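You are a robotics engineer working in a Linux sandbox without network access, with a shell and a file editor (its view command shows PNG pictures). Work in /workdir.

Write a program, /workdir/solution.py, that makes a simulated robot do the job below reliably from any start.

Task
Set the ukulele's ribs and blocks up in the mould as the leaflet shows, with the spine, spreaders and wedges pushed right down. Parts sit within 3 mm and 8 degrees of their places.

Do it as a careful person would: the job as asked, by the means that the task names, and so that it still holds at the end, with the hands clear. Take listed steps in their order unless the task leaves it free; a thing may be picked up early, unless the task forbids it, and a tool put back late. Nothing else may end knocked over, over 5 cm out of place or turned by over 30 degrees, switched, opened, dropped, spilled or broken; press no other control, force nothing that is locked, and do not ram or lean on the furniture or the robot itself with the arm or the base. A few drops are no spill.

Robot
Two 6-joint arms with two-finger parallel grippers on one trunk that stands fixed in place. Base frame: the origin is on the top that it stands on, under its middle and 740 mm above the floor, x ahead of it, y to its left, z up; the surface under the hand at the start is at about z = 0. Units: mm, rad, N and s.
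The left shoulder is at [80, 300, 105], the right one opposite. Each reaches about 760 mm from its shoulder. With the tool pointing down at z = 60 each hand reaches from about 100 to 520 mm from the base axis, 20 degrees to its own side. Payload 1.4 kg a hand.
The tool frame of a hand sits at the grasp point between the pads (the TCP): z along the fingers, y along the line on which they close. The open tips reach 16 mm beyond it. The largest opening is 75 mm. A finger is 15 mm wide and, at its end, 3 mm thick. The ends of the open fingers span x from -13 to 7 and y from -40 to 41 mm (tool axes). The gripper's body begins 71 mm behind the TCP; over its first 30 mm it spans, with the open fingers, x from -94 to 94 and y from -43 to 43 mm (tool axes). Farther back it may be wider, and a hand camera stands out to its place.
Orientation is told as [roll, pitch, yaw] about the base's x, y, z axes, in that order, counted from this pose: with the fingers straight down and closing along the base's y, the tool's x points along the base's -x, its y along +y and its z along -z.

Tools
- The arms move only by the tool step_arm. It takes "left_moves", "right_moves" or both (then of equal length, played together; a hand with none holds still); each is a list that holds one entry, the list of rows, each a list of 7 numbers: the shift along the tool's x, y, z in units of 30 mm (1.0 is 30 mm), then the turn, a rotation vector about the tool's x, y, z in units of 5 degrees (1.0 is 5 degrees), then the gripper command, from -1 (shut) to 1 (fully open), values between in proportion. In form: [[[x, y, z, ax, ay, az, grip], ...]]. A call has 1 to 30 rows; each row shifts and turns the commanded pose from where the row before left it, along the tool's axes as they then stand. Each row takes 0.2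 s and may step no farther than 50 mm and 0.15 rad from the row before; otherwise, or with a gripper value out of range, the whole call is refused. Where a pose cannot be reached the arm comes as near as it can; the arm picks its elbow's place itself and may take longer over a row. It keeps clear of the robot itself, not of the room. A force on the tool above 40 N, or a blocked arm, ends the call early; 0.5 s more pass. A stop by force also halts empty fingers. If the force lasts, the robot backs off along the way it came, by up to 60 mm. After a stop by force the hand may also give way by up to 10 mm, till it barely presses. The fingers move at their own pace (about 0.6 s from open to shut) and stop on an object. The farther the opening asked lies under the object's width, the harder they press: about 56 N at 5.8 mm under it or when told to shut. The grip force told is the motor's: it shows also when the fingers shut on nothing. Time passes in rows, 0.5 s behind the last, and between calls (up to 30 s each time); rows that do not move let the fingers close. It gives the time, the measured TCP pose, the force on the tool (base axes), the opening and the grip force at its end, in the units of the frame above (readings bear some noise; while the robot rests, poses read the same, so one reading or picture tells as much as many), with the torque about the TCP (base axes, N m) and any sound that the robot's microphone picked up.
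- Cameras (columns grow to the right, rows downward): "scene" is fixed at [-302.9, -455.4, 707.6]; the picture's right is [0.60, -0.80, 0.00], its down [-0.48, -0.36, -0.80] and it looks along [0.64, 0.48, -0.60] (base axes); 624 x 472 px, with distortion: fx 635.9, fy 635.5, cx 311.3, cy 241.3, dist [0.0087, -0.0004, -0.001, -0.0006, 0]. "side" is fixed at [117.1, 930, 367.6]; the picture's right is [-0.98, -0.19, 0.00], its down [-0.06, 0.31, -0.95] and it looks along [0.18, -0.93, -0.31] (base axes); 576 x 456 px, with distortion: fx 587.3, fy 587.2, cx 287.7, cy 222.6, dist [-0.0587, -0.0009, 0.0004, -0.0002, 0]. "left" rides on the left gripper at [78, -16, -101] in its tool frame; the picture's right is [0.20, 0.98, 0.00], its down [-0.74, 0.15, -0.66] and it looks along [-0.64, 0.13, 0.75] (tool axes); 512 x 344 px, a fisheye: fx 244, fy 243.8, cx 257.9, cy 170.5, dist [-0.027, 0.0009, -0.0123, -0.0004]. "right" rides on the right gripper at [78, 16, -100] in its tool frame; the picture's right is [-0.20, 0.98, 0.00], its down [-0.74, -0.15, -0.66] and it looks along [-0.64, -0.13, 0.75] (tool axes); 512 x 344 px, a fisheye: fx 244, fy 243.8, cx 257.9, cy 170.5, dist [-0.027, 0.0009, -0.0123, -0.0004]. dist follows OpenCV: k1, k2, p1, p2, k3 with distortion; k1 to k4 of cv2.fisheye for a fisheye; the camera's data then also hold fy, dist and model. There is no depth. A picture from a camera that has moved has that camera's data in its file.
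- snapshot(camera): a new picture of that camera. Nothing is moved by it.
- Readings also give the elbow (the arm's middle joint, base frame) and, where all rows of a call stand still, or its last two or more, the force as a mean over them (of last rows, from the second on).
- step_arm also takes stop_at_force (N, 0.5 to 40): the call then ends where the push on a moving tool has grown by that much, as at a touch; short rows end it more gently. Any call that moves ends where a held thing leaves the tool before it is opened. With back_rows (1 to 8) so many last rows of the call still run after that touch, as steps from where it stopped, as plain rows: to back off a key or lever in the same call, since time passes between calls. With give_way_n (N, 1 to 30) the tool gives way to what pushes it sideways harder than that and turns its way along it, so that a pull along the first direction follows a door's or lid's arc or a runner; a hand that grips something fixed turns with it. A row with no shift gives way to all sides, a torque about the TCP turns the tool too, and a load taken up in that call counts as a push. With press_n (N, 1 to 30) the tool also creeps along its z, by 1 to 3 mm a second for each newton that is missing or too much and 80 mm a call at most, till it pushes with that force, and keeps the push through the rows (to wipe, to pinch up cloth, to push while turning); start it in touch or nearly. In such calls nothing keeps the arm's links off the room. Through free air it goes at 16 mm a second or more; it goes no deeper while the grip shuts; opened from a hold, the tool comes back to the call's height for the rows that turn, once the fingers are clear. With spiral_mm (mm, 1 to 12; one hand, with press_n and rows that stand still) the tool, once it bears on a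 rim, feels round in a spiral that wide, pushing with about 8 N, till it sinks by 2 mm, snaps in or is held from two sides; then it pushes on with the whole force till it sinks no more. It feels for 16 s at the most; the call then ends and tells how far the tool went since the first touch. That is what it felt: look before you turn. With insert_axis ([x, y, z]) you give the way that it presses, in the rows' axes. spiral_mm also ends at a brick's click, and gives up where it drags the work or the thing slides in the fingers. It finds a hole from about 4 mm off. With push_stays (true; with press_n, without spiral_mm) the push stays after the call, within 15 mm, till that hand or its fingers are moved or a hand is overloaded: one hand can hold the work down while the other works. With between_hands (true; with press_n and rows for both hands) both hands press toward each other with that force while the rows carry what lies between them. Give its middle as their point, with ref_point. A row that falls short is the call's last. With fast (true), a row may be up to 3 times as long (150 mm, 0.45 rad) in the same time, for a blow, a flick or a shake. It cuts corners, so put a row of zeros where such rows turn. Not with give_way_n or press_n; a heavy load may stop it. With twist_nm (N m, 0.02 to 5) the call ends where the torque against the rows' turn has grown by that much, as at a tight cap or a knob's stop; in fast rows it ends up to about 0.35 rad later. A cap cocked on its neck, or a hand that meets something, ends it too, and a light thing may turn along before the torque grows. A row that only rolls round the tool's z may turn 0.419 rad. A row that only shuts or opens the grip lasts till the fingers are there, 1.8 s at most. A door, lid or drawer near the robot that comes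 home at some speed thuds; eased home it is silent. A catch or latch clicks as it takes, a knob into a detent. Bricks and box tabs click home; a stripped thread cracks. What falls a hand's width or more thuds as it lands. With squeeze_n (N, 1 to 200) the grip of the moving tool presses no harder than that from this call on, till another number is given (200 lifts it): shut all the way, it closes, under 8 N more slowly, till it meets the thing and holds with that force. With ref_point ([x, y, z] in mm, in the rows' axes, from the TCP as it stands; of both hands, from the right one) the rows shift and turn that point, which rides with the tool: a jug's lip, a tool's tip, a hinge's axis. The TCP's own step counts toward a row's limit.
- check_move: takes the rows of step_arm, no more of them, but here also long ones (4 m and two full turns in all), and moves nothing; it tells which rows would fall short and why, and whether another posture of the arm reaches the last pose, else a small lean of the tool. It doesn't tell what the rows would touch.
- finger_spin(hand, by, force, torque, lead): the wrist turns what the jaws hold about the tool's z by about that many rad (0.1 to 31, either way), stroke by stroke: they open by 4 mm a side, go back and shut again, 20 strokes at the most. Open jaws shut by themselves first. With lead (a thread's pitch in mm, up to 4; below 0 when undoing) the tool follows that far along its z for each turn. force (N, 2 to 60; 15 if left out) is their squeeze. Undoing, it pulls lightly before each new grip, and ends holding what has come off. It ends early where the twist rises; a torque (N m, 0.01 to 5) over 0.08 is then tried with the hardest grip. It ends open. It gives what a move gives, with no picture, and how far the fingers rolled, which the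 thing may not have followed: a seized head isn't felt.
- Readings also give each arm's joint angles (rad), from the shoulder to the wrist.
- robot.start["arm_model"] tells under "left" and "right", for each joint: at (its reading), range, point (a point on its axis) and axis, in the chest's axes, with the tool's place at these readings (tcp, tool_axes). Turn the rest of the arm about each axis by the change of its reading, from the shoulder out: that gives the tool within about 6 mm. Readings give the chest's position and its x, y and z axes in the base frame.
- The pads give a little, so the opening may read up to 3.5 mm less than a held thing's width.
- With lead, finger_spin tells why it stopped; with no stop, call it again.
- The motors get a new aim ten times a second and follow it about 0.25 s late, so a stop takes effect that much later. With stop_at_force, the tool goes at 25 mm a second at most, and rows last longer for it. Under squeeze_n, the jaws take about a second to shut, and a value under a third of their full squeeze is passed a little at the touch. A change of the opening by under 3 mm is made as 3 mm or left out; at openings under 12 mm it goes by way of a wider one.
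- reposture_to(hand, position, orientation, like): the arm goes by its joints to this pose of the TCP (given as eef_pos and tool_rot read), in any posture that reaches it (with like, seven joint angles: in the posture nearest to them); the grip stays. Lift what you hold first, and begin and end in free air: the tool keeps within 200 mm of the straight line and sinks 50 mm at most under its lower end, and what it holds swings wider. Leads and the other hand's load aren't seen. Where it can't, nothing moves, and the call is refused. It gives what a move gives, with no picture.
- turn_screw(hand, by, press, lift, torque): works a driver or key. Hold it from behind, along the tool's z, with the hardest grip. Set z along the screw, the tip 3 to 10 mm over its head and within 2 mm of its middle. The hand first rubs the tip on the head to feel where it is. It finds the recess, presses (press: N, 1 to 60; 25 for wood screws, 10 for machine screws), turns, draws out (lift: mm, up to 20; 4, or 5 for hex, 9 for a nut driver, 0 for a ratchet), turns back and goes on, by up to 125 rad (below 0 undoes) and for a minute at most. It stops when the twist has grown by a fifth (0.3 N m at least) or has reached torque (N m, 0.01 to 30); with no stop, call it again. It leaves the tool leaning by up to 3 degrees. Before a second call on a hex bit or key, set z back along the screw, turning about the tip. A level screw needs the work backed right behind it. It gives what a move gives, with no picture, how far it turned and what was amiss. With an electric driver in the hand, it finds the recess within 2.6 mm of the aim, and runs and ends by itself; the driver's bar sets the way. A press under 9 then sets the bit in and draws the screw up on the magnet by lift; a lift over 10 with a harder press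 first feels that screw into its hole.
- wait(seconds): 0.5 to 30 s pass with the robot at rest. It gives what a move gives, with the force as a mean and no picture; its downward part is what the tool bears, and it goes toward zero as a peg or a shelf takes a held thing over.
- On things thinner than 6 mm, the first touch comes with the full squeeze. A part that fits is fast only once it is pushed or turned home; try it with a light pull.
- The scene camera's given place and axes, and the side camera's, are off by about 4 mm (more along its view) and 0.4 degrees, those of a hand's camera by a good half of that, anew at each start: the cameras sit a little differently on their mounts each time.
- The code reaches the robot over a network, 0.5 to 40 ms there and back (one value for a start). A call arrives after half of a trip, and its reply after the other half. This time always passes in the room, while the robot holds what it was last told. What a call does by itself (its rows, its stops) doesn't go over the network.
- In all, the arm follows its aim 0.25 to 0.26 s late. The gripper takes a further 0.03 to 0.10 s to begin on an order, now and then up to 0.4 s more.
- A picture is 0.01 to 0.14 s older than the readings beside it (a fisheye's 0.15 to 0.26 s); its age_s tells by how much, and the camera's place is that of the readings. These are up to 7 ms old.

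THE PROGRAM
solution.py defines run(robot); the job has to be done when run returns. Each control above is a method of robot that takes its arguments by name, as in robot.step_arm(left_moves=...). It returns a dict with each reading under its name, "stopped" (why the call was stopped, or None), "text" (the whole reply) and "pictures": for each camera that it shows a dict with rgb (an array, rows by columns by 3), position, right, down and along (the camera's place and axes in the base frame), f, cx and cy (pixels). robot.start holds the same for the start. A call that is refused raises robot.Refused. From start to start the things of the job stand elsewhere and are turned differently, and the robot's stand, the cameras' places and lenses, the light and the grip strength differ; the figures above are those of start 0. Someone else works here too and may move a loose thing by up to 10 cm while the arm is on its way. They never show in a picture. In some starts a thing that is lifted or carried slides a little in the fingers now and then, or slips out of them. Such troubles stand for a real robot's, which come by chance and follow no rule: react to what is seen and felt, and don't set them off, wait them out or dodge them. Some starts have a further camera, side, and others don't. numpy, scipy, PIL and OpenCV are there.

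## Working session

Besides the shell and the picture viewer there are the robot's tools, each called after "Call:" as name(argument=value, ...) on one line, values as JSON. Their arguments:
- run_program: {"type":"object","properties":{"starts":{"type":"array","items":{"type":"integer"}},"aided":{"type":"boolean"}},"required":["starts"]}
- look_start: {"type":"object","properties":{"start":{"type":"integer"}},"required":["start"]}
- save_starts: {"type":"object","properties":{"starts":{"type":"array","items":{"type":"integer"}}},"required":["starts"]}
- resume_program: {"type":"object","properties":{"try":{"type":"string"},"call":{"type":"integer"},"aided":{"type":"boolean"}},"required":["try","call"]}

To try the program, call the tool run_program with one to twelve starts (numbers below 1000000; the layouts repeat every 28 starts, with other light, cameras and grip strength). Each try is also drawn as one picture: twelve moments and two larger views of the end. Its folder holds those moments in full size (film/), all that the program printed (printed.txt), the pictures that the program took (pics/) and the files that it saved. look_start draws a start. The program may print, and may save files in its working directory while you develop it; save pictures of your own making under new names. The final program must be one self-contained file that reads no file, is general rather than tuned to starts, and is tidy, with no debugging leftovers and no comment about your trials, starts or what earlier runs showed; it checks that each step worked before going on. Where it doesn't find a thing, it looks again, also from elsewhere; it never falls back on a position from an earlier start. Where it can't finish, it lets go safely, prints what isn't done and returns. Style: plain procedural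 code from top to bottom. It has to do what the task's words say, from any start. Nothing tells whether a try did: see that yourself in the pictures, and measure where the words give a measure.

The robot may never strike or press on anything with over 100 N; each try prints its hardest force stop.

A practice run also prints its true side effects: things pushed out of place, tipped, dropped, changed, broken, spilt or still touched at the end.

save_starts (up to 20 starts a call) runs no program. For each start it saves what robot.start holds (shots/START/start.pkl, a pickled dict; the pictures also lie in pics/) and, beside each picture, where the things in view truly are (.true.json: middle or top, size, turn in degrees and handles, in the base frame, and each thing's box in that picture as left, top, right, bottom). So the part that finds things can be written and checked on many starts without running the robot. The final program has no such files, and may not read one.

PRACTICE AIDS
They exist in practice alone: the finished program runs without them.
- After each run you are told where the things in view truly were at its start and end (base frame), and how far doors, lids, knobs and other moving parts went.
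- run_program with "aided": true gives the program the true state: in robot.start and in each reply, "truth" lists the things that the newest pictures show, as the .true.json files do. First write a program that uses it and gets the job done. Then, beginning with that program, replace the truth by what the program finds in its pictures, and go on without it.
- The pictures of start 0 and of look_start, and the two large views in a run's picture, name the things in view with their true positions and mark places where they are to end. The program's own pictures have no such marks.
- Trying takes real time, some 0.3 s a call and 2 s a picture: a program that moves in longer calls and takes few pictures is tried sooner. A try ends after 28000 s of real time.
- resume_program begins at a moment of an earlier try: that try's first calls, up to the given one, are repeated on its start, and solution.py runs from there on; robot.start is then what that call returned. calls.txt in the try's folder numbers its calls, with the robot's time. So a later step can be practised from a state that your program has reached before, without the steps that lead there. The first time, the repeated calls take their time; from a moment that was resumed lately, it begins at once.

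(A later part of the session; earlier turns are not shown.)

```bash
cd /workdir; wc -l src/*.py; cat src/00_head.py src/10_geometry.py src/20_shapes.py
```

```text
   20 src/00_head.py
   60 src/10_geometry.py
  243 src/20_shapes.py
  268 src/30_vision.py
  178 src/40_arm.py
  264 src/50_motion.py
  232 src/60_looking.py
  187 src/65_finding.py
  185 src/70_planning.py
  139 src/75_handling.py
  146 src/80_seating.py
   86 src/90_job.py
 2008 total
"""Set a ukulele's ribs, blocks, spine, spreaders and wedges up in their mould.

All places are in the mould's frame, in mm: the origin lies on the table under the mould's
middle, x points to its red dot and z up. Poses are 4 x 4 matrices.
"""
import contextlib
import functools
import itertools
import re
from types import SimpleNamespace

import cv2
import numpy as np
from scipy.interpolate import CubicSpline
from scipy.spatial import ConvexHull, cKDTree
from scipy.spatial.transform import Rotation


class Setback(Exception):
    """A step did not work; the text says how."""
# ---------------------------------------------------------------------------------------------
# Geometry
# ---------------------------------------------------------------------------------------------

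X, Y, Z = range(3)
inverse = np.linalg.inv
norm = np.linalg.norm


def unit(vectors):
    return vectors / (norm(vectors, axis=-1, keepdims=True) + 1e-12)


def frame(rotation, place):
    pose = np.zeros(np.broadcast_shapes(np.shape(rotation)[:-2], np.shape(place)[:-1]) + (4, 4))
    pose[..., :3, :3] = rotation
    pose[..., :3, 3] = place
    pose[..., 3, 3] = 1
    return pose


def shift(x=0.0, y=0.0, z=0.0):
    return frame(np.eye(3), np.stack(np.broadcast_arrays(x, y, z), -1))


def spin(axis, angle):
    """A turn about a coordinate axis."""
    pose = frame(np.eye(3), np.zeros(np.shape(angle) + (3,)))
    i, j = (axis + 1) % 3, (axis + 2) % 3
    pose[..., i, i] = pose[..., j, j] = np.cos(angle)
    pose[..., j, i] = np.sin(angle)
    pose[..., i, j] = -np.sin(angle)
    return pose


def twist(step):
    """The pose for six numbers: a shift and a rotation vector."""
    step = np.array(step, float)
    return frame(Rotation.from_rotvec(step[..., 3:]).as_matrix(), step[..., :3])


def untwist(pose):
    turn = Rotation.from_matrix(pose[..., :3, :3]).as_rotvec()
    return np.concatenate([pose[..., :3, 3], turn], -1)


def apply(pose, points):
    return points @ np.swapaxes(pose[..., :3, :3], -1, -2) + pose[..., None, :3, 3]


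def between(start, end, spacing):
    """Poses on the straight way from start (left out) to end, about spacing mm apart."""
    step = untwist(inverse(start) @ end)
    count = int(max(norm(step[:3]), 200 * norm(step[3:])) / spacing) + 1
    return start @ twist(np.outer(np.arange(1, count + 1) / count, step))


def upright(pose, z):
    """The nearest pose that stands upright at this height."""
    return shift(*pose[:2, 3], z) @ spin(Z, np.arctan2(pose[Y, X], pose[X, X]))
# ---------------------------------------------------------------------------------------------
# Shapes: each has points on its edges, flat faces that hide things, and points on its skin
# ---------------------------------------------------------------------------------------------

MOULD_TOP, MOULD_FLOOR, GROOVE_FLOOR = 50.0, 14.4, 9.6
MOULD_HALF = (145.0, 107.6)
MOULD_CORNER = 20.3
BEARINGS = [0, 8, 16, 24, 32, 42, 54, 66, 78, 90, 102, 114, 126, 138, 150, 160, 170, 180]
CAVITY = [118.7, 119.35, 119.3, 116.25, 109.25, 93.55, 69.45, 57.65, 56.1, 60.4, 71.25, 85.8,
          99.6, 112.0, 119.65, 121.05, 120.3, 118.85]
GROOVE = [(115.0, 96.9, 19.4), (96.9, 85.5, 7.5), (85.5, -86.5, 9.4), (-86.5, -98.7, 7.5),
          (-98.7, -115.3, 15.4)]
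RIB_PLAY, RIB_THICKNESS, RIB_HEIGHT, RIB_MIDDLE = 0.4, 2.6, 54.8, 50.0
SPINE = (170.6, 18.0, 39.6)
SPINE_NOTCHES, SPINE_MIDDLE = (-59.0, 23.0, 69.0), -0.5
SPINE_NOTCH_WIDTH, SPINE_NOTCH_FLOOR = 17.8, 21.6
SPREADER_THICKNESS, SPREADER_HEIGHT = 16.0, 46.3
SPREADER_NOTCH = (20.0, 17.5)
SPREADER_BEVEL = (2.0, 4.0)
BLOCK_HEIGHT = 71.4
WEDGE = (12.0, 14.0, 87.0)
WEDGE_POINT = (8.0, 25.0)
HOLDER = (32.0, 32.0, 35.2)
HOLDER_FLOOR = 3.5
LEAFLET = (420.0, 297.0, 0.52)

# A finger's sections along the tool's z: z, the far and near x, and the thickness.
FINGER = [(15.7, -4.9, 9.3, 0.8), (-14.7, -27.4, 9.3, 6.2), (-42.0, -44.6, 9.3, 17.4),
          (-71.0, -76.0, 16.0, 25.0)]
FINGERTIP = 16.0
WIDEST = 75.0


def level(points, z):
    return np.column_stack([points, np.full(len(points), z)])


def ring(points):
    return np.vstack([points, points[:1]])


def rectangle(length, width):
    return np.array([[1, 1], [-1, 1], [-1, -1], [1, -1]]) * [length / 2, width / 2]


def circle(x, y, z, radius):
    turn = np.linspace(0, 2 * np.pi, 17)
    return level(np.column_stack([x + radius * np.cos(turn), y + radius * np.sin(turn)]), z)


def along(line, spacing=2.5):
    """Evenly spread points on a polyline, with its direction at each."""
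    line = np.asarray(line, float)
    steps = np.diff(line, axis=0)
    reach = np.concatenate([[0], np.cumsum(norm(steps, axis=1))])
    count = max(1, round(reach[-1] / spacing))
    marks = (np.arange(count) + 0.5) * reach[-1] / count
    piece = np.searchsorted(reach, marks) - 1
    tangents = unit(steps[piece])
    return line[piece] + tangents * (marks - reach[piece])[:, None], tangents


def sides(corners):
    return list(zip(corners, np.roll(corners, -1, 0)))


def band(line, other):
    """The four-cornered faces between two polylines."""
    return np.stack([line[:-1], line[1:], other[1:], other[:-1]], 1)


def wall(line, low, high):
    return band(level(line, low), level(line, high))


def box_faces(low, high):
    low, high = np.array(low, float), np.array(high, float)
    plan = rectangle(*(high - low)[:2]) + (high + low)[:2] / 2
    return np.vstack([wall(ring(plan), low[Z], high[Z]),
                      [level(plan, low[Z]), level(plan, high[Z])]])


def skin_points(faces, spacing=3.0):
    points = []
    for a, b, c, d in faces:
        u = np.linspace(0, 1, int(max(norm(b - a), norm(c - d)) / spacing) + 2)[:, None, None]
        v = np.linspace(0, 1, int(max(norm(d - a), norm(c - b)) / spacing) + 2)[:, None]
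        points.append(((a + u * (b - a)) * (1 - v) + (d + u * (c - d)) * v).reshape(-1, 3))
    points = np.vstack(points)
    return points[np.unique(np.round(points / (spacing / 2)), axis=0, return_index=True)[1]]


def new_shape(lines, faces, top=None, spacing=2.5, skin_spacing=3.0):
    """top is the polyline by which the shape is searched for from above."""
    points, tangents = (np.vstack(half) for half in zip(*(along(l, spacing) for l in lines)))
    faces = np.vstack(faces)
    skin = skin_points(faces, skin_spacing)
    return SimpleNamespace(points=points, tangents=tangents, faces=faces, top=top, skin=skin,
                           tree=cKDTree(skin), red_side=np.zeros((len(points), 2, 3)))


def joined(things):
    """The edges and faces of several things as one shape."""
    turns = [thing.pose[:3, :3].T for thing in things]
    return SimpleNamespace(
        points=np.vstack([apply(thing.pose, thing.shape.points) for thing in things]),
        faces=np.vstack([apply(thing.pose, thing.shape.faces) for thing in things]),
        tangents=np.vstack([thing.shape.tangents @ turn for thing, turn in zip(things, turns)]),
        red_side=np.vstack([thing.shape.red_side @ turn for thing, turn in zip(things, turns)]))


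def half_outline(inset=0.0, count=73):
    """The left half of the cavity's outline, from the neck end to the tail end."""
    bearing = np.linspace(0, np.pi, count)
    radius = CubicSpline(np.radians(BEARINGS), CAVITY, bc_type="clamped")(bearing)
    line = radius[:, None] * np.column_stack([np.cos(bearing), np.sin(bearing)])
    return line - inset * outward(line)


def outward(line):
    return unit(np.gradient(line, axis=0)) @ [[0, -1], [1, 0]]


def mould_shape():
    half = half_outline()
    cavity = np.vstack([half, half[-2::-1] * [1, -1]])
    angles = np.arange(4)[:, None] * np.pi / 2 + np.linspace(0, np.pi / 2, 6)
    centres = rectangle(*(2 * (np.array(MOULD_HALF) - MOULD_CORNER)))[:, None]
    outside = centres + MOULD_CORNER * np.stack([np.cos(angles), np.sin(angles)], -1)
    outside = ring(outside.reshape(-1, 2))
    groove = np.array([(x, width) for *ends, width in GROOVE for x in ends])
    groove = np.vstack([groove, groove[::-1] * [1, -1]])
    rim = cavity[::2]
    border = rim / np.abs(rim / np.subtract(MOULD_HALF, 2)).max(1, keepdims=True)
    lines = [level(cavity, MOULD_TOP), level(cavity, MOULD_FLOOR), level(outside, MOULD_TOP),
             level(outside, 0), circle(132.3, 0, MOULD_TOP, 5.5),
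             *sides(level(groove, MOULD_FLOOR)),
             *(circle(*screw, MOULD_TOP, 2.7) for screw in rectangle(254.4, 180))]
    faces = [wall(rim * 1.003, MOULD_FLOOR, MOULD_TOP), wall(outside, 0, MOULD_TOP),
             band(level(rim * 1.01, MOULD_TOP), level(border, MOULD_TOP))]
    shape = new_shape(lines, faces, [level(cavity, MOULD_TOP), level(outside, MOULD_TOP)], 3.0)
    floor = skin_points(band(level(half, MOULD_FLOOR), level(half * [1, -1], MOULD_FLOOR)))
    shape.skin = np.vstack([shape.skin, floor])
    return shape


def rib_line(side, inset):
    line = half_outline(RIB_PLAY + inset)
    line[[0, -1], Y] = RIB_PLAY
    return (line - [0, RIB_MIDDLE]) * [1, side]


def rib_shape(side):
    """A rib's edges also know on which side of them its red wood lies."""
    outer, middle, inner = (rib_line(side, inset * RIB_THICKNESS) for inset in (0, 0.5, 1))
    lines, inward = [], []
    for line, into in ((outer, -side), (inner, side)):
        for z, up in ((0, 1), (RIB_HEIGHT, -1)):
            lines.append(level(line, z))
            across = into * np.cross(along(lines[-1])[1], [0, 0, 1])
            inward.append(np.stack([across, np.broadcast_to([0, 0, up], across.shape)], 1))
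        for end, beside in ((0, 1), (-1, -2)):
            lines.append([[*line[end], 0], [*line[end], RIB_HEIGHT]])
            ways = unit(level([middle[end] - line[end], line[beside] - line[end]], 0))
            inward.append(np.tile(ways, (len(along(lines[-1])[0]), 1, 1)))
    shape = new_shape(lines, [wall(middle[::2], 0, RIB_HEIGHT)], [level(middle, RIB_HEIGHT)])
    shape.red_side = np.vstack(inward)
    return shape


def slab_shape(profile, thickness, boxes, marks=()):
    """A profile in x and z with a thickness in y; boxes (x from, to, z from, to) fill it."""
    front, back = (np.insert(np.array(profile, float), Y, y, 1)
                   for y in (-thickness / 2, thickness / 2))
    lines = sides(front) + sides(back) + list(zip(front, back))
    faces = [box_faces((a, -thickness / 2, c), (b, thickness / 2, d)) for a, b, c, d in boxes]
    top = [[np.array(a), np.array(b)] for a, b in lines if a[Z] == b[Z] == front[:, Z].max()]
    return new_shape([*lines, *marks], faces, [*top, *marks], 2.0)


def block_shape(width, thickness, height):
    half = width / 2
    profile = [(-half, 0), (half, 0), (half, height), (-half, height)]
    return slab_shape(profile, thickness, [(-half, half, 0, height)])


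def spine_shape():
    half, height, floor = SPINE[X] / 2, SPINE[Z], SPINE_NOTCH_FLOOR
    cuts = [x + way * SPINE_NOTCH_WIDTH / 2 for x in SPINE_NOTCHES for way in (-1, 1)]
    profile = [(half, height), (half, 0), (-half, 0), (-half, height)]
    for a, b in zip(cuts[::2], cuts[1::2]):
        profile += [(a, height), (a, floor), (b, floor), (b, height)]
    teeth = np.reshape([-half, *cuts, half], (-1, 2))
    boxes = [(-half, half, 0, floor)] + [(a, b, floor, height) for a, b in teeth]
    return slab_shape(profile, SPINE[Y], boxes, [circle(46.0, 0, height, 5.0)])


def spreader_shape(length):
    half, height = length / 2, SPREADER_HEIGHT
    notch, depth = SPREADER_NOTCH[0] / 2, SPREADER_NOTCH[1]
    foot = half - SPREADER_BEVEL[0]
    right = [(half, height), (half, SPREADER_BEVEL[1]), (foot, 0), (notch, 0), (notch, depth)]
    boxes = [(-foot, -notch, 0, depth), (notch, foot, 0, depth), (-half, half, depth, height)]
    return slab_shape(right + [(-x, z) for x, z in right[::-1]], SPREADER_THICKNESS, boxes)


def wedge_shape():
    half, point, taper = WEDGE[X] / 2, WEDGE_POINT[0] / 2, WEDGE_POINT[1]
    right = [(point, 0), (half, taper), (half, WEDGE[Z])]
    boxes = [(-point, point, 0, taper), (-half, half, taper, WEDGE[Z])]
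    return slab_shape(right + [(-x, z) for x, z in right[::-1]], WEDGE[Y], boxes)


def leaflet_shape():
    """The sheet leans back from its foot, which lies on the y axis."""
    width, height, lean = LEAFLET
    foot = np.array([[0, -width / 2, 5.6], [0, width / 2, 5.6]])
    head = foot + height * np.array([np.sin(lean), 0, np.cos(lean)])
    sheet = band(foot, head)
    props = [band(np.array([a, b]), np.array([b * [1, 1, 0], b])) for a, b in zip(foot, head)]
    return new_shape(sides(sheet[0]), [sheet, *props], [foot], 6.0, 6.0)


def fingers_shape(opening):
    """The outline of the open fingers as their own camera sees it."""
    lines = []
    for side in (1, -1):
        backs = [(near, side * (opening / 2 + thick), z) for z, _, near, thick in FINGER[:3]]
        pads = [(far, side * opening / 2, z) for z, far, _, _ in FINGER[:3]]
        lines += [backs, pads, [pads[0], backs[0]]]
    return new_shape(lines, [box_faces((-94, -43, -101), (0, 43, -71))], spacing=1.5)


def gripper_pieces(opening):
    """The corners of the convex pieces of a hand: fingers, body and camera."""
    pieces = []
    for side in (1, -1):
        sections = [[(x, side * (opening / 2 + y), z) for x in (far - min(thick, 5), near)
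                     for y in (0, max(thick, 3))] for z, far, near, thick in FINGER]
        pieces += [np.array(a + b) for a, b in zip(sections, sections[1:])]
    for low, high in (((-98, -58, -200), (15, 58, -68)), ((15, -45, -150), (102, 45, -74))):
        pieces.append(np.array(list(itertools.product(*zip(low, high))), float))
    return pieces
```

```bash
cd /workdir; cat src/40_arm.py src/50_motion.py
```

```text
# ---------------------------------------------------------------------------------------------
# The arms: kinematics, and what the pictures teach about their errors
# ---------------------------------------------------------------------------------------------

SHOULDER = (20.0, 105.0)
UPPER_ARM = 264.0
FOREARM = (-60.0, 245.0)
WRIST = 74.0
WRIST_TO_TOOL = (44.0, 0.0, 166.3)
DOWN = np.diag([-1.0, 1.0, -1.0, 1.0])
READY = np.array([0.0, 0.1, 1.6, 1.2, 0.0, 0.0])
STIFFNESS = np.array([75, 70, 75, 9, 9.5, 9.5]) * 1000
AXES = (Z, Y, Y, Y, X, Z)
HAND_BALLS = np.array([[96, 0, -106, 9], [-49, 0, -110, 50], [-12, 30, -45, 30],
                       [-12, -30, -45, 30]])
SURELY_FREE, LIKELY_FREE = 45.0, 32.0
FRICTION = np.array([8, 20, 16, 18, 18, 14]) / 1000

# The errors of an arm, six numbers a row: where its base stands, then for each joint its
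# offset, gain, backlash and sag, and last how the tool sits on the wrist.
ERROR_MEAN = np.zeros((6, 6))
ERROR_MEAN[2:5] = np.array([[-4, -2, -3, -4, -7, -3], [4, 1.5, 1.2, 3.5, 4.5, 12],
                            [0, 3, 8, 5, 4, 0]]) / 1000
ERROR_SPREAD = np.array([
    [12, 12, 1.5, 0.002, 0.002, 0.03],
    [0.04] * 6,
    [0.006] * 6,
    [0.001, 0.001, 0.001, 0.0015, 0.0015, 0.004],
    [0, 0.007, 0.007, 0.007, 0.007, 0],
    [1, 1, 1, 0.005, 0.005, 0.005]])
ARM_NOISE = np.array([0.8, 0.8, 0.8, 0.004, 0.004, 0.008])


def links(arm, joints):
    """The frames of the six joints and of the tool in the base frame, as the motors tell."""
    joints = np.moveaxis(joints, -1, 0)
    steps = [shift(*arm.foot) @ spin(Z, joints[0]),
             shift(SHOULDER[0], 0, SHOULDER[1]) @ spin(Y, joints[1]),
             shift(z=UPPER_ARM) @ spin(Y, joints[2]),
             shift(FOREARM[0], 0, FOREARM[1]) @ spin(Y, joints[3]),
             shift(z=WRIST) @ spin(X, joints[4]),
             spin(Z, joints[5]),
             shift(*WRIST_TO_TOOL)]
    return list(itertools.accumulate(steps, np.matmul))


def solve_joints(arm, pose):
    """The joint angles for a tool pose in the base frame; NaN where it is too far."""
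    wrist = (pose @ inverse(shift(*WRIST_TO_TOOL)))[..., :3, 3] - arm.foot
    swing = np.arctan2(wrist[..., Y], wrist[..., X])
    upright = spin(Z, -swing) @ pose
    pitch = np.arctan2(upright[..., X, Z], upright[..., Z, Z]) % (2 * np.pi)
    bend = -np.arcsin(np.clip(upright[..., Y, Z], -1, 1))
    rolled = spin(X, -bend) @ spin(Y, -pitch) @ upright
    roll = np.arctan2(rolled[..., Y, X], rolled[..., X, X])
    out = np.hypot(wrist[..., X], wrist[..., Y]) - SHOULDER[0] - WRIST * np.sin(pitch)
    up = wrist[..., Z] - SHOULDER[1] - WRIST * np.cos(pitch)
    forearm = np.hypot(*FOREARM)
    cosine = (out ** 2 + up ** 2 - UPPER_ARM ** 2 - forearm ** 2) / (2 * UPPER_ARM * forearm)
    fold = np.arccos(np.where(np.abs(cosine) <= 1, cosine, np.nan))
    lift = np.arctan2(out, up) - np.arctan2(forearm * np.sin(fold), UPPER_ARM + forearm * cosine)
    elbow = fold - np.arctan2(*FOREARM)
    return np.stack([swing, lift, elbow, pitch - lift - elbow, bend, roll], -1)


def joint_room(arm, joints):
    """How far the nearest joint is from its limit; below zero where out of reach."""
    room = np.minimum(joints - arm.limits[:, 0], arm.limits[:, 1] - joints).min(-1)
    return np.nan_to_num(room, nan=-1.0)


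def body_room(arm, joints):
    """Roughly how much nearer the robot lets the hand come to its upper arm, foot and trunk."""
    frames = links(arm, joints)
    balls = apply(frames[-1], HAND_BALLS[:, :3])
    rooms = []
    for pose, length, radius in ((frames[1] @ shift(-24), UPPER_ARM, 55), (frames[0], 95, 67),
                                 (np.eye(4), 90, 60), (np.eye(4), 600, 30)):
        near = (balls - pose[..., None, :3, 3]) @ pose[..., :3, :3]
        near[..., Z] -= np.clip(near[..., Z], 0, length)
        rooms.append((norm(near, axis=-1) - HAND_BALLS[:, 3]).min(-1) - radius)
    return np.nan_to_num(np.min(rooms, 0), nan=-np.inf)


def gravity_load(arm, joints):
    """The lever of the hand's weight about each joint, in units of 300 mm."""
    frames = links(arm, joints)
    hand = frames[-1] @ shift(-WRIST_TO_TOOL[X], 0, -100)
    return np.stack([np.cross(hand[..., :3, 3] - joint[..., :3, 3], joint[..., :3, axis])[..., Z]
                     for joint, axis in zip(frames, AXES)], -1) / 300


def friction_gain(arm, joints):
    """The shoulder's friction grows with its load."""
    gain = np.ones(np.shape(joints))
    gain[..., 1] = np.maximum(0.4, gravity_load(arm, joints)[..., 1])
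    return gain


def joint_errors(arm, joints, slack, errors):
    return (errors[1] + errors[2] * (joints - READY) - errors[3] * slack
            + errors[4] * gravity_load(arm, joints))


def tool_pose(arm, joints, slack=0.0, errors=None):
    """Where the tool truly is at these readings, in the mould's frame."""
    errors = arm.errors if errors is None else errors
    true_joints = joints + joint_errors(arm, joints, slack, errors)
    return arm.base @ twist(errors[0]) @ links(arm, true_joints)[-1] @ twist(errors[5])


def joints_for(arm, pose):
    """The readings at which the tool truly has this pose."""
    errors = arm.errors
    in_base = inverse(arm.base @ twist(errors[0])) @ pose @ inverse(twist(errors[5]))
    true_joints = solve_joints(arm, in_base)
    return true_joints - joint_errors(arm, true_joints - errors[1], 0.0, errors)


def deflection(arm, joints, force, point):
    """By how much the commands must lead the soft joints to exert a force at a point."""
    frames = arm.base @ np.array(links(arm, joints)[:6])
    moments = np.cross(point - frames[:, :3, 3], force)
    return (moments * frames[np.arange(6), :3, AXES]).sum(1) / STIFFNESS


def calibrate(arm):
    """Fit the arm's errors to all poses that its camera has measured."""
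    joints, slack, seen, weights = (np.array(column) for column in zip(*arm.sightings))

    def misfit(scaled):
        errors = ERROR_MEAN + ERROR_SPREAD * scaled.reshape(6, 6)
        off = untwist(inverse(seen) @ tool_pose(arm, joints, slack, errors))
        return (weights @ off[..., None])[..., 0]

    scaled = ((arm.errors - ERROR_MEAN) / (ERROR_SPREAD + 1e-12)).ravel()
    for _ in range(3 if len(joints) < 10 else 1):
        residual = misfit(scaled)
        slope = np.stack([(misfit(scaled + 0.01 * step) - residual) / 0.01
                          for step in np.eye(36)], -1)
        trust = 1 / np.sqrt(1 + (residual ** 2).sum(1) / (30 if len(joints) >= 6 else np.inf))
        slope = (slope * trust[:, None, None]).reshape(-1, 36)
        residual = (residual * trust[:, None]).ravel()
        normal = slope.T @ slope + np.eye(36)
        scaled = scaled - np.linalg.solve(normal, slope.T @ residual + scaled)
    arm.errors = ERROR_MEAN + ERROR_SPREAD * scaled.reshape(6, 6)
    arm.doubt = inverse(normal)


def tool_spread(arm, joints, slack):
    """The root of the covariance of the tool's pose, in its own axes, at these readings."""
    nudged = arm.errors + 0.01 * ERROR_SPREAD * np.eye(36).reshape(36, 6, 6)
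    poses = np.array([tool_pose(arm, joints, slack, errors) for errors in nudged])
    slope = untwist(inverse(tool_pose(arm, joints, slack)) @ poses) / 0.01
    return np.linalg.cholesky(slope.T @ arm.doubt @ slope + np.diag(ARM_NOISE ** 2))


def read_pose(reply, name):
    turn = Rotation.from_euler("xyz", reply[name + "_tool_rot"]).as_matrix()
    return frame(turn, reply[name + "_eef_pos"]) @ DOWN


def new_arm(start, name):
    model = start["arm_model"][name]
    side = 1 if name == "left" else -1
    ranges = np.array(model["range"])[[0, 1, 3, 4, 5, 6]]
    ranges[4] -= np.pi / 2
    ranges[[0, 4, 5]] *= -side
    foot = np.add(model["point"][0], start["chest position"]) * [1, 1, 0]
    arm = SimpleNamespace(
        name=name, side=side, foot=foot, limits=np.sort(ranges), base=np.eye(4),
        errors=ERROR_MEAN.copy(), doubt=np.eye(36), sightings=[], command=read_pose(start, name),
        lag=np.array([-FRICTION, FRICTION]), slack=np.zeros(6), grip=1.0,
        opening=start[name + "_opening"],
        held=None, in_hand=None, parked=False, adrift=False, trim=np.eye(4), lead=np.zeros(6))
    arm.joints = solve_joints(arm, arm.command)
    arm.mount = inverse(arm.command) @ camera_pose(start["pictures"][name])
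    return arm
# ---------------------------------------------------------------------------------------------
# Moving without touching anything
# ---------------------------------------------------------------------------------------------

PARKED = np.array([1.1, -0.55, 2.05, 1.25, 0.0, 0.0])
TRAVEL_MARGIN = 14.0
ABOVE_PARTS = 100.0
FAR = 40.0
WORK_AREA_SIDE = 490.0


def where_is(arm):
    return tool_pose(arm, arm.joints, arm.slack) @ arm.trim


def present_command(arm):
    return solve_joints(arm, arm.command)


def other_arm(job, arm):
    return job.arms[job.arms[0] is arm]


def grip_value(opening):
    return float(np.clip(2 * opening / WIDEST - 1, -1, 1))


def rows_through(arm, poses):
    """The rows that take the commanded pose through these poses."""
    steps = untwist(inverse(np.array([arm.command, *poses[:-1]])) @ poses)
    return [[*(step[:3] / 30).tolist(), *(np.degrees(step[3:]) / 5).tolist(), arm.grip]
            for step in steps]


def send(job, arm, commands, **options):
    """Command these joint angles, one a row, and take in the readings."""
    stops = [arm.command, *links(arm, np.array(commands))[-1]]
    poses = np.vstack([between(a, b, 28.0) for a, b in zip(stops, stops[1:])])
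    for first in range(0, len(poses), 30):
        batch = poses[first:first + 30]
        try:
            job.reply = job.robot.step_arm(**{arm.name + "_moves": [rows_through(arm, batch)]},
                                           **options)
        except job.robot.Refused as refusal:
            raise Setback(f"the robot refused a move: {refusal}") from None
        arm.command, arm.opening = batch[-1], job.reply[arm.name + "_opening"]
        arm.joints = solve_joints(arm, read_pose(job.reply, arm.name))
        if job.reply["stopped"]:
            for each in job.arms:
                each.command, each.lead = read_pose(job.reply, each.name), np.zeros(6)
                each.adrift = False
            raise Setback(job.reply["stopped"])
        if f"{arm.name} hand out of reach" in job.reply["text"]:
            arm.command, arm.lead, arm.adrift = read_pose(job.reply, arm.name), np.zeros(6), True
            raise Setback("the hand fell short of a pose")
    arm.slack = np.tanh(3 * (commands[-1] - arm.joints) / FRICTION)


def restate_command(job, arm):
    """Where an arm fell short, the robot has changed its commanded pose; set it outright."""
    turn = Rotation.from_matrix((arm.command @ DOWN)[:3, :3]).as_euler("xyz")
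    with contextlib.suppress(job.robot.Refused):
        job.reply = job.robot.reposture_to(
            hand=arm.name, position=arm.command[:3, 3].tolist(), orientation=turn.tolist(),
            like=list(job.reply[arm.name + "_joint angles"]))
        arm.joints, arm.adrift = solve_joints(arm, read_pose(job.reply, arm.name)), False


def crampedness(job, arm, tools):
    """A cost for how little the elbow could fold beyond these poses before the robot would keep
    the hand off its own body; infinite if it would not let the hand go there."""
    joints = joints_for(arm, tools)
    if body_room(arm, joints).min() > SURELY_FREE:
        return 0.0
    key = joints.round(3).tobytes()
    if key not in job.verdicts:
        take_turn(job, arm)
        rows = [np.linspace(arm.joints, joints[0], len(joints) + 1, False)[1:]]
        rows += [joints + [0, 0, spare, 0, 0, 0] for spare in (0.02, 0.035, 0.05)]
        poses = links(arm, np.vstack(rows))[-1]
        reply = job.robot.check_move(**{arm.name + "_moves": [rows_through(arm, poses)]})
        short = reply.get(f"{arm.name} hand would fall short", "").split("(")[0]
        groups = {(int(row) - 1) // len(joints) for row in re.findall(r"\d+", short)}
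        job.verdicts[key] = np.inf if 1 in groups else 2.0 * len(groups - {0})
    return job.verdicts[key]


def against_friction(arm, path):
    """The commands that make the joints, which trail them and have play, follow a path;
    also the way, -1, 0 or 1, that each joint goes last."""
    backlash = arm.errors[3]
    resting = arm.joints - backlash * arm.slack
    lags = arm.lag * friction_gain(arm, np.array(path))[:, None]
    command = arm.joints + np.clip(present_command(arm) - arm.lead - arm.joints, *lags[0])
    commands, ways = [], np.zeros(6, int)
    for joints, lag in zip(path, lags):
        moving = np.abs(joints - resting) > 0.0015
        ways = np.where(moving, np.sign(joints - resting), ways)
        lead = np.where(joints > resting, lag[1] + backlash, lag[0] - backlash)
        command = np.where(moving, joints + lead, command)
        resting = np.where(moving, joints, resting)
        commands.append(command)
    return np.array(commands), ways


def follow(job, arm, path, lead=None):
    """Move along a path of readings. In free air, learn how the joints trail; in touch with
    something, let the commands run ahead by lead as well."""
    if joint_room(arm, np.array(path)).min() < 0:
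        raise Setback("a pose is out of reach")
    free = lead is None and not arm.lead.any()
    commands, ways = against_friction(arm, path)
    commands = commands[[*range(len(path)), -1]]
    lead = np.zeros(6) if lead is None else lead
    commands += lead + np.outer(np.maximum(0, 2 - np.arange(len(commands))) / 3, arm.lead - lead)
    arm.lead = lead
    send(job, arm, np.clip(commands, *arm.limits.T))
    lag = (commands[-1] - arm.joints) / friction_gain(arm, arm.joints)
    for joint in np.flatnonzero(ways * free):
        way = int(ways[joint] > 0)
        arm.lag[way, joint] += 0.5 * (lag[joint] - arm.lag[way, joint])
    arm.lag = np.clip(arm.lag, *np.multiply.outer([[-2.2, 0.3], [-0.3, 2.2]], FRICTION))


def glide(job, arm, goal, spacing=8.0):
    """Move the tool straight to a pose."""
    follow(job, arm, joints_for(arm, between(where_is(arm), goal, spacing) @ inverse(arm.trim)))


def tube(line, radius):
    centres = along(line, 15.0)[0]
    ways = unit(np.array([w for w in itertools.product((-1, 0, 1), repeat=3) if any(w)], float))
    return (centres[:, None] + radius * ways).reshape(-1, 3)


def obstacles(job, arm, ignored=()):
    """Points on all that the hand must not touch, from the lowest to the highest."""
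    other = other_arm(job, arm)
    bones = [joint[:3, 3] for joint in links(other, other.joints if other.parked else
                                             PARKED * [other.side, 1, 1, 1, 1, 1])]
    robot = [tube([(0, 0, 0), (0, 0, 80)], 55), tube([(0, 0, 80), (0, 0, 400)], 28),
             tube([arm.foot, arm.foot + (0, 0, 110)], 48), tube(bones[:5], 55),
             tube(bones[4:], 90)]
    points = [apply(arm.base @ twist(arm.errors[0]), np.vstack(robot)), job.surroundings]
    points += [apply(thing.pose, thing.shape.skin) for thing in job.things
               if thing.pose is not None and thing is not arm.held
               and not any(thing is other for other in ignored)]
    points = np.vstack(points).astype(np.float32)
    return points[points[:, Z].argsort()]


@functools.lru_cache(None)
def hand_hulls(opening):
    return [(corners, np.unique(ConvexHull(corners).equations.round(4), axis=0))
            for corners in gripper_pieces(opening)]


def clearance(points, pose, opening, load=None, enough=FAR):
    """The distance, up to enough, from the hand at this pose to the points and the table.

    load is a shape in the hand, with its pose there.
    """
    hulls = hand_hulls(round(opening))
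    corners = np.vstack([piece for piece, _ in hulls])
    if load is not None:
        shape, in_hand = load
        corners = np.vstack([corners, apply(in_hand, shape.points[::4])])
    placed = apply(pose, corners)
    low, high = placed.min(0) - enough, placed.max(0) + enough
    points = points[slice(*np.searchsorted(points[:, Z], [low[Z], high[Z]]))]
    points = points[((points[:, :2] > low[:2]) & (points[:, :2] < high[:2])).all(1)]
    points = apply(inverse(pose), points)
    least = min(enough, placed[:, Z].min())
    for piece, planes in hulls if len(points) else ():
        near = points[((points > piece.min(0) - least) & (points < piece.max(0) + least)).all(1)]
        least = (near @ planes[:, :3].T + planes[:, 3]).max(1).min(initial=least)
    if load is not None and len(points) and least > 0:
        distances = shape.tree.query(apply(inverse(in_hand), points), distance_upper_bound=least)
        least = distances[0].min(initial=least)
    return least


def joint_line(arm, start, end, spacing):
    """Readings from start (left out) to end, so that the hand goes about spacing mm a step."""
    probes = links(arm, np.linspace(start, end, 6))[-1]
    steps = untwist(inverse(probes[:-1]) @ probes[1:])
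    length = np.maximum(norm(steps[:, :3], axis=1), 200 * norm(steps[:, 3:], axis=1)).max() * 5
    return np.linspace(start, end, int(length / spacing) + 2)[1:]


def raised(arm, joints):
    """These readings with the shoulder drawn back till the hand and its load are above all."""
    points = np.vstack(gripper_pieces(arm.opening))
    if arm.held is not None:
        points = np.vstack([points, apply(arm.in_hand, arm.held.shape.points)])
    options = joints - np.outer(np.arange(0, 0.5, 0.02), [0, 1, 0, 0, 0, 0])
    high = apply(tool_pose(arm, options), points)[..., Z].min(1) > ABOVE_PARTS
    return options[high.argmax()]


def detours(arm, goal):
    """Lists of readings to pass on the way, the best first."""
    start = arm.joints
    yield [raised(arm, joints) for joints in (start, goal) if (raised(arm, joints) != joints).any()]
    yield []
    rise, unfold = np.array([0, -1, 0, 0, 0, 0]), np.array([0, 0, -1, 0, 0, 0])
    for far, way in itertools.product((0.1, 0.2, 0.35), (rise, unfold, rise + unfold)):
        yield [(start + goal) / 2 + far * way]
        yield [start + far * way, goal + far * way]
    chance = np.random.default_rng(0)
    for count in range(150):
        vias = [start, goal] if count % 2 else [start + chance.random() * (goal - start)]
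        yield [via + chance.uniform(0, 0.9) * rise + chance.uniform(-0.5, 0.3) * unfold
               + chance.normal(0, 0.1, 6) for via in vias]


def find_way(job, arm, goal, points):
    load = None if arm.held is None else (arm.held.shape, arm.in_hand)
    opening = arm.opening if arm.held else (arm.grip + 1) * WIDEST / 2

    def room(pose, enough):
        return clearance(points, pose, opening, load, enough)

    ends = tool_pose(arm, np.array([arm.joints, goal]))
    end_rooms = np.array([room(pose, TRAVEL_MARGIN) for pose in ends]) - 1
    from_body = min(LIKELY_FREE, *body_room(arm, np.array([arm.joints, goal]))) - 3
    for vias in detours(arm, goal):
        stops = [arm.joints, *vias, goal]
        path = np.vstack([joint_line(arm, a, b, 9.0) for a, b in zip(stops, stops[1:])])
        if body_room(arm, path).min() < from_body or any(joint_room(arm, v) < 0.04 for v in vias):
            continue
        poses = tool_pose(arm, path)
        from_ends = norm(poses[:, None, :3, 3] - ends[:, :3, 3], axis=-1)
        needed = np.minimum((end_rooms + 0.1 * from_ends).min(1), TRAVEL_MARGIN)
        order = np.random.default_rng(0).permutation(len(poses))
        if all(room(poses[k], TRAVEL_MARGIN) >= needed[k] for k in order):
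            return stops
    return None


def travel(job, arm, goal):
    """Go to the goal readings round all that is known to be in the way."""
    if joint_room(arm, goal) < 0:
        raise Setback("a pose is out of reach")
    if arm.adrift:
        restate_command(job, arm)
    stops = find_way(job, arm, goal, obstacles(job, arm))
    if stops is None:
        raise Setback("there is no free way for the hand")
    arm.parked, arm.trim = False, np.eye(4)
    path = np.vstack([joint_line(arm, a, b, 24.0) for a, b in zip(stops, stops[1:])])
    first, last = (arm.joints + path[0]) / 2, path[-2:].mean(0)
    follow(job, arm, [first, *path[:-1], last, goal])


def park(job, arm):
    if not arm.parked:
        travel(job, arm, PARKED * [arm.side, 1, 1, 1, 1, 1])
        arm.parked = True


def take_turn(job, arm):
    """Make room for this arm."""
    park(job, other_arm(job, arm))
```

```bash
cd /workdir; cat src/70_planning.py src/75_handling.py
```

```text
# ---------------------------------------------------------------------------------------------
# Choosing a hand and a grip
# ---------------------------------------------------------------------------------------------

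STANDOFF = 45.0
TILTS = np.radians([0, *np.outer([8, 16, 24, 28, 32, 36, 40, 44], [1, -1]).ravel()])
LEAST_ROOM = 2.0
PAD = 7.0
AWKWARD = 6.0


def handles(part):
    """Where the part can be taken: a frame on its top with y across it, the width there, the
    depths to which the fingertips may reach, and a cost."""
    length, thickness, height = np.ptp(part.shape.points, axis=0)
    if part.kind == "rib":
        line = rib_line(np.sign(part.goal[Y, 3]), RIB_THICKNESS / 2)
        for k in range(30, 45):
            heading = np.arctan2(*(line[k + 1] - line[k - 1])[::-1])
            yield (shift(*line[k], height) @ spin(Z, heading), RIB_THICKNESS, (14, 12),
                   0.15 * abs(k - 38))
    elif part.kind in ("block", "wedge"):
        across_mould = part.kind == "block"
        for turned, width, span in ((True, length, thickness), (False, thickness, length)):
            for x in (0, -3, 3, *[4 - span / 2, span / 2 - 4] * bool(span > 20)):
                yield (shift(z=height) @ spin(Z, turned * np.pi / 2) @ shift(x), width,
                       (34, 28, 22, 16, 11), 3 * (turned != across_mould) + 0.1 * abs(x))
    else:
        for x in (0, -12, 12, -23, 23, -30, 30) if part.kind == "spreader" else (-4, -12, -20, -30):
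            yield shift(x, 0, height), thickness, (26, 22, 18, 14, 11), 0.04 * abs(x)


def grips(part):
    """The tool's poses in the part's frame, with their widths and costs."""
    options = [(top @ turn @ DOWN @ shift(z=depth - PAD) @ spin(Y, tilt) @ shift(z=PAD - FINGERTIP),
                width, cost + 4 * tilt ** 2 + 25 / depth)
               for top, width, depths, cost in handles(part)
               for turn in (np.eye(4), HALF_TURN) for tilt in TILTS for depth in depths]
    return [np.array(column) for column in zip(*options)]


def backed_off(tools, distance, sidling=False):
    """The tool poses drawn straight up. Close to its own foot an arm cannot do that, and has to
    sidle: it draws a tilted tool mostly sideways, and turns it upright on the way."""
    if not sidling:
        return shift(z=distance) @ tools
    away = unit(-tools[..., :3, Z] * [1, 1, 0]) * 0.8 + [0, 0, 0.45]
    righting = -0.0045 * np.sign(tools[..., Z, X])
    return frame(np.eye(3), distance * away) @ tools @ spin(Y, distance * righting)


def way_in(tool, distance, sidling=False):
    """Poses on the tool's way to this pose from a distance."""
    return np.array([backed_off(tool, d, sidling) for d in (distance, distance / 2, 14, 6, 0)])


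def awkwardness(arm, tools, distance, sidling=False):
    """A cost for working at these tool poses and backing off; infinite if out of reach."""
    joints = joints_for(arm, np.stack([tools, backed_off(tools, distance, sidling)]))
    room = joint_room(arm, joints).min(0)
    stretch = np.nan_to_num(joints[..., 2]).min(0)
    from_body = body_room(arm, joints).min(0)
    cost = (10 * np.maximum(0, 0.15 - room) + 3 * np.maximum(0, 0.8 - stretch)
            + 0.08 * np.maximum(0, LIKELY_FREE - from_body))
    return np.where((room > 0.03) & (from_body > -10), cost, np.inf)


def taking_costs(job, arm, part, source, holds):
    """The awkwardness of taking the part at source by each hold, and whether to sidle."""
    tools, lift = source @ holds, rise_to_clear(job, part, source)
    straight, sidling = awkwardness(arm, tools, lift), awkwardness(arm, tools, lift, True) + 2
    sidling[(np.abs(tools[..., Z, X]) < 0.2) | (lift > STANDOFF) | (part.kind == "wedge")] = np.inf
    return np.minimum(straight, sidling), sidling < straight


def room_along(points, tools, opening):
    """The hand's least clearance at these poses."""
    return min(clearance(points, tool, opening, enough=8.0) for tool in tools)


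def tightness(room):
    return np.inf if room < LEAST_ROOM else 0.06 * max(0, 6 - room) ** 2


def rise_to_clear(job, part, pose):
    """How far the part has to be above this pose to be clear of the mould and all in it."""
    outline = cKDTree(apply(pose, part.shape.points)[:, :2])
    around = np.vstack([apply(thing.pose, thing.shape.skin) for thing in assembly(job)])
    near = outline.query(around[:, :2], distance_upper_bound=15)[0] < 15
    return max(STANDOFF, around[near, Z].max(initial=0) + 10 - pose[Z, 3])


def plan_carry(job, part, source, targets):
    """The cheapest way for one hand to take the part at source and set it down at a target."""
    holds, widths, costs = grips(part)
    lift, rise = (rise_to_clear(job, part, pose) for pose in (source, targets[0]))
    options = []
    for arm in job.arms:
        taking, sidling = taking_costs(job, arm, part, source, holds)
        for target in targets:
            total = costs + taking + awkwardness(arm, target @ holds, rise)
            options += [SimpleNamespace(arm=arm, hold=holds[k], width=widths[k], cost=total[k],
                                        sidling=sidling[k], source=source, target=target)
                        for k in np.flatnonzero(np.isfinite(total))]
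    points = {arm.name: obstacles(job, arm, [part]) for arm in job.arms}
    best, least = None, np.inf
    for plan in sorted(options, key=lambda plan: plan.cost):
        if plan.cost >= least:
            break
        near, load = points[plan.arm.name], (part.shape, inverse(plan.hold))
        taking = way_in(source @ plan.hold, lift, plan.sidling)
        placing = way_in(plan.target @ plan.hold, rise)
        plan.cost += tightness(min(room_along(near, placing, plan.width + gap) for gap in (8, 0)))
        if plan.cost >= least or plan.sidling and clearance(near, taking[0], plan.width, load) < 6:
            continue
        plan.cost, plan.opening = min(
            (plan.cost + tightness(room_along(near, taking, plan.width + gap)) + 0.05 * (20 - gap),
             plan.width + gap) for gap in (20, 14, 9))
        for tools in (taking, placing):
            plan.cost += crampedness(job, plan.arm, tools) if plan.cost < least else 0.0
        if plan.cost < least:
            best, least = plan, plan.cost
    return best


def goal_poses(part):
    return [part.goal, part.goal @ HALF_TURN][:1 + part.reversible]


def free_spots(job, part):
    """Poses in which the part could stand on the table, well clear of all else."""
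    x, y, yaw = job.chance.uniform([-280, -290, -np.pi], [130, 290, np.pi], (3000, 3)).T
    spots = (shift(x, y) @ spin(Z, yaw))[x > job.arms[0].base[X, 3] + 130]
    points = np.vstack([obstacles(job, arm, [part]) for arm in job.arms])
    standing = cKDTree(points[points[:, Z] < ABOVE_PARTS, :2])
    outlines = apply(spots, part.shape.points[::12])[..., :2]
    return spots[standing.query(outlines, distance_upper_bound=25)[0].min(1) > 25][:250]


def resting_place(job, arm):
    """A free spot at which the hand can stand up what it holds."""
    spots, hold = free_spots(job, arm.held), inverse(arm.in_hand)
    costs = awkwardness(arm, spots @ hold, STANDOFF)
    points = obstacles(job, arm)
    for spot in spots[np.argsort(costs)[:np.isfinite(costs).sum()]]:
        tools = way_in(spot @ hold, STANDOFF)
        if room_along(points, tools, arm.opening + 9) > 6 and crampedness(job, arm, tools) == 0:
            return spot
    raise Setback("there is no free place to put it down")


def stopovers(job, part):
    """Free spots, the likeliest to suit both a first and a second carry first."""
    spots = free_spots(job, part)
    holds, _, costs = (column[::4] for column in grips(part))
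    first, second = np.full((2, len(spots)), np.inf)
    for arm in job.arms:
        there = costs + awkwardness(arm, spots[:, None] @ holds, STANDOFF)
        taking = taking_costs(job, arm, part, part.pose, holds)[0]
        first = np.minimum(first, (there + taking).min(1))
        for goal in goal_poses(part):
            second = np.minimum(second, (there + awkwardness(arm, goal @ holds, 70.0)).min(1))
    return spots[np.argsort(first + second)]


def relays(job, part):
    """Plans for carrying the part to a stopover, each with the cost of the carry on from there."""
    for spot in stopovers(job, part)[:12]:
        second = plan_carry(job, part, spot, goal_poses(part))
        first = second and plan_carry(job, part, part.pose, [spot])
        if first:
            first.cost += second.cost + 1
            yield first


def plan_move(job, part):
    """Plan the part's next carry: to its goal or, where no one grip suits both ends of the
    way, to a place on the table."""
    direct = plan_carry(job, part, part.pose, goal_poses(part))
    plans = [direct] if direct else []
    if part.kind != "wedge" and not (direct and direct.cost < AWKWARD):
        plans += itertools.islice(relays(job, part), 3)
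    if not plans:
        raise Setback("no hand can take it and reach its place")
    return min(plans, key=lambda plan: plan.cost)
# ---------------------------------------------------------------------------------------------
# Taking, carrying and letting go
# ---------------------------------------------------------------------------------------------

FRESH_GRIP = np.array([2.0, 0.4, 0.8, 0.006, 0.005, 0.04])
FIRM_GRIP = np.array([0.3, 0.2, 0.3, 0.002, 0.002, 0.003])
SLIPPED_GRIP = np.array([4.0, 0.4, 5.0, 0.008, 0.08, 0.02])
JUST_LET_GO = np.array([2.0, 2.0, 2.0, 0.02, 0.02, 0.02])
PAD_GIVE = 0.9


def set_fingers(job, arm, opening):
    arm.grip = grip_value(opening)
    send(job, arm, [present_command(arm)] * 3)


def back_off(job, arm, distance, sidling=False):
    glide(job, arm, backed_off(where_is(arm), distance, sidling), 6.0)


def approach(job, part, plan):
    """Bring the open fingers round the part, looking on the way."""
    def aim(distance):
        return backed_off(part.pose @ plan.hold, distance, plan.sidling)

    arm = plan.arm
    take_turn(job, arm)
    arm.grip = grip_value(plan.opening)
    above = joints_for(arm, aim(rise_to_clear(job, part, part.pose)))
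    for joints in (raised(arm, above), above):
        if np.abs(joints - arm.joints).max() > 0.05:
            travel(job, arm, joints)
            check_places(job, look(job, arm))
    glide(job, arm, aim(STANDOFF - 15))
    found = fit_widely(look(job, arm), part.shape, part.pose, NEAR_LAST_SEEN, part.pose,
                       blockers(job, part))
    if found.quality < 0.3:
        lose(part)
        raise Setback("it is not under the hand")
    part.pose = found.pose
    if room_along(obstacles(job, arm, [part]), way_in(aim(0), 20, plan.sidling), plan.opening) < 0:
        raise Setback("there is no room for the fingers")
    glide(job, arm, aim(STANDOFF - 22), 4.0)
    glide(job, arm, aim(0), 4.0)
    if norm((where_is(arm) - aim(0))[:3, 3]) > 7:
        raise Setback("the fingers did not get round it")


def take(job, part, plan):
    """Grip the part, measure how it lies in the hand while it still stands, and lift it."""
    arm = plan.arm
    approach(job, part, plan)
    set_fingers(job, arm, 0.0)
    too_wide = arm.opening + PAD_GIVE - plan.width
    if not -1.3 < too_wide < (1.0 if part.kind == "wedge" else 2.0):
        crosswise = part.kind == "wedge" and min(WEDGE) - 3 < arm.opening < max(WEDGE)
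        set_fingers(job, arm, plan.opening)
        if crosswise:
            part.pose = part.pose @ spin(Z, np.pi / 2)
        else:
            lose(part)
        raise Setback("the fingers did not close on it as they should")
    off = untwist(inverse(part.pose @ plan.hold) @ where_is(arm)) * [1, 0, 1, 0, 1, 0]
    arm.held, arm.in_hand = part, inverse(plan.hold @ twist(off))
    view = look(job, arm, touching=True)
    found = fit_widely(view, part.shape, part.pose, FRESH_GRIP, view.tool, blockers(job, part))
    part.pose, arm.in_hand = found.pose, inverse(view.tool) @ found.pose
    back_off(job, arm, rise_to_clear(job, part, part.pose), plan.sidling)
    watch(job, arm)


def watch(job, arm, touching=False):
    """Look where the held part is, and notice if it has slid in the fingers."""
    part, view = arm.held, look(job, arm, touching)
    if arm.opening < 0.4:
        raise Setback("it has slipped out of the fingers")
    hiding = blockers(job, part)
    firm = fit([view], part.shape, part.pose, FIRM_GRIP, view.tool, hiding, (1.0, 0.8))
    slid = fit_widely(view, part.shape, part.pose, SLIPPED_GRIP, view.tool, hiding, 0.45)
    if slid.count > 30 and slid.quality > max(firm.quality + 0.1, 0.4):
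        part.pose, arm.in_hand = slid.pose, inverse(view.tool) @ slid.pose


def bring_to(job, arm, pose):
    """Move the held part straight to a pose."""
    glide(job, arm, pose @ inverse(arm.in_hand), 4.0)


def displacement(pose, goal, point):
    """The shift and turn, in the mould's axes, of the point of a part that goal puts at point."""
    return untwist(shift(*-point) @ pose @ inverse(goal) @ shift(*point))


def steer(job, arm, pose, point, tolerance):
    """Bring the held part to a pose, until the camera shows this point of it in its place."""
    for _ in range(4):
        bring_to(job, arm, pose)
        watch(job, arm)
        off = displacement(arm.held.pose, pose, point)
        if np.abs(off[:2]).max() < tolerance and abs(off[Z]) < 3:
            break


def push(job, arm, start, end, force, point):
    """Lead the held part from one pose to another while it pushes at a point with a force."""
    poses = np.vstack([[start] * 3, between(start, end, 3.0)])
    path = joints_for(arm, poses @ inverse(arm.trim @ arm.in_hand))
    follow(job, arm, path, deflection(arm, path[-1], force, point))
    arm.held.pose = where_is(arm) @ arm.in_hand


def carry_over(job, arm, target):
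    part = arm.held
    hover = shift(z=rise_to_clear(job, part, target)) @ target
    travel(job, arm, joints_for(arm, hover @ inverse(arm.in_hand)))
    watch(job, arm)


def let_go(job, arm):
    """Open the fingers and draw them up; give the part's pose as it then shows."""
    part = arm.held
    set_fingers(job, arm, arm.opening + 9)
    arm.held = None
    back_off(job, arm, STANDOFF)
    return fit_widely(look(job, arm), part.shape, part.pose, JUST_LET_GO, part.pose,
                      blockers(job, part))


def put_down(job, arm, spot):
    """Stand the held part on the table."""
    part = arm.held
    carry_over(job, arm, spot)
    steer(job, arm, shift(z=8) @ spot, spot[:3, 3], 3.0)
    push(job, arm, shift(z=8) @ spot, shift(z=-1) @ spot, (0, 0, -2), spot[:3, 3])
    part.pose = upright(part.pose, spot[Z, 3])
    found = let_go(job, arm)
    part.pose = upright(found.pose, spot[Z, 3])
    if found.quality < 0.3:
        lose(part)
```

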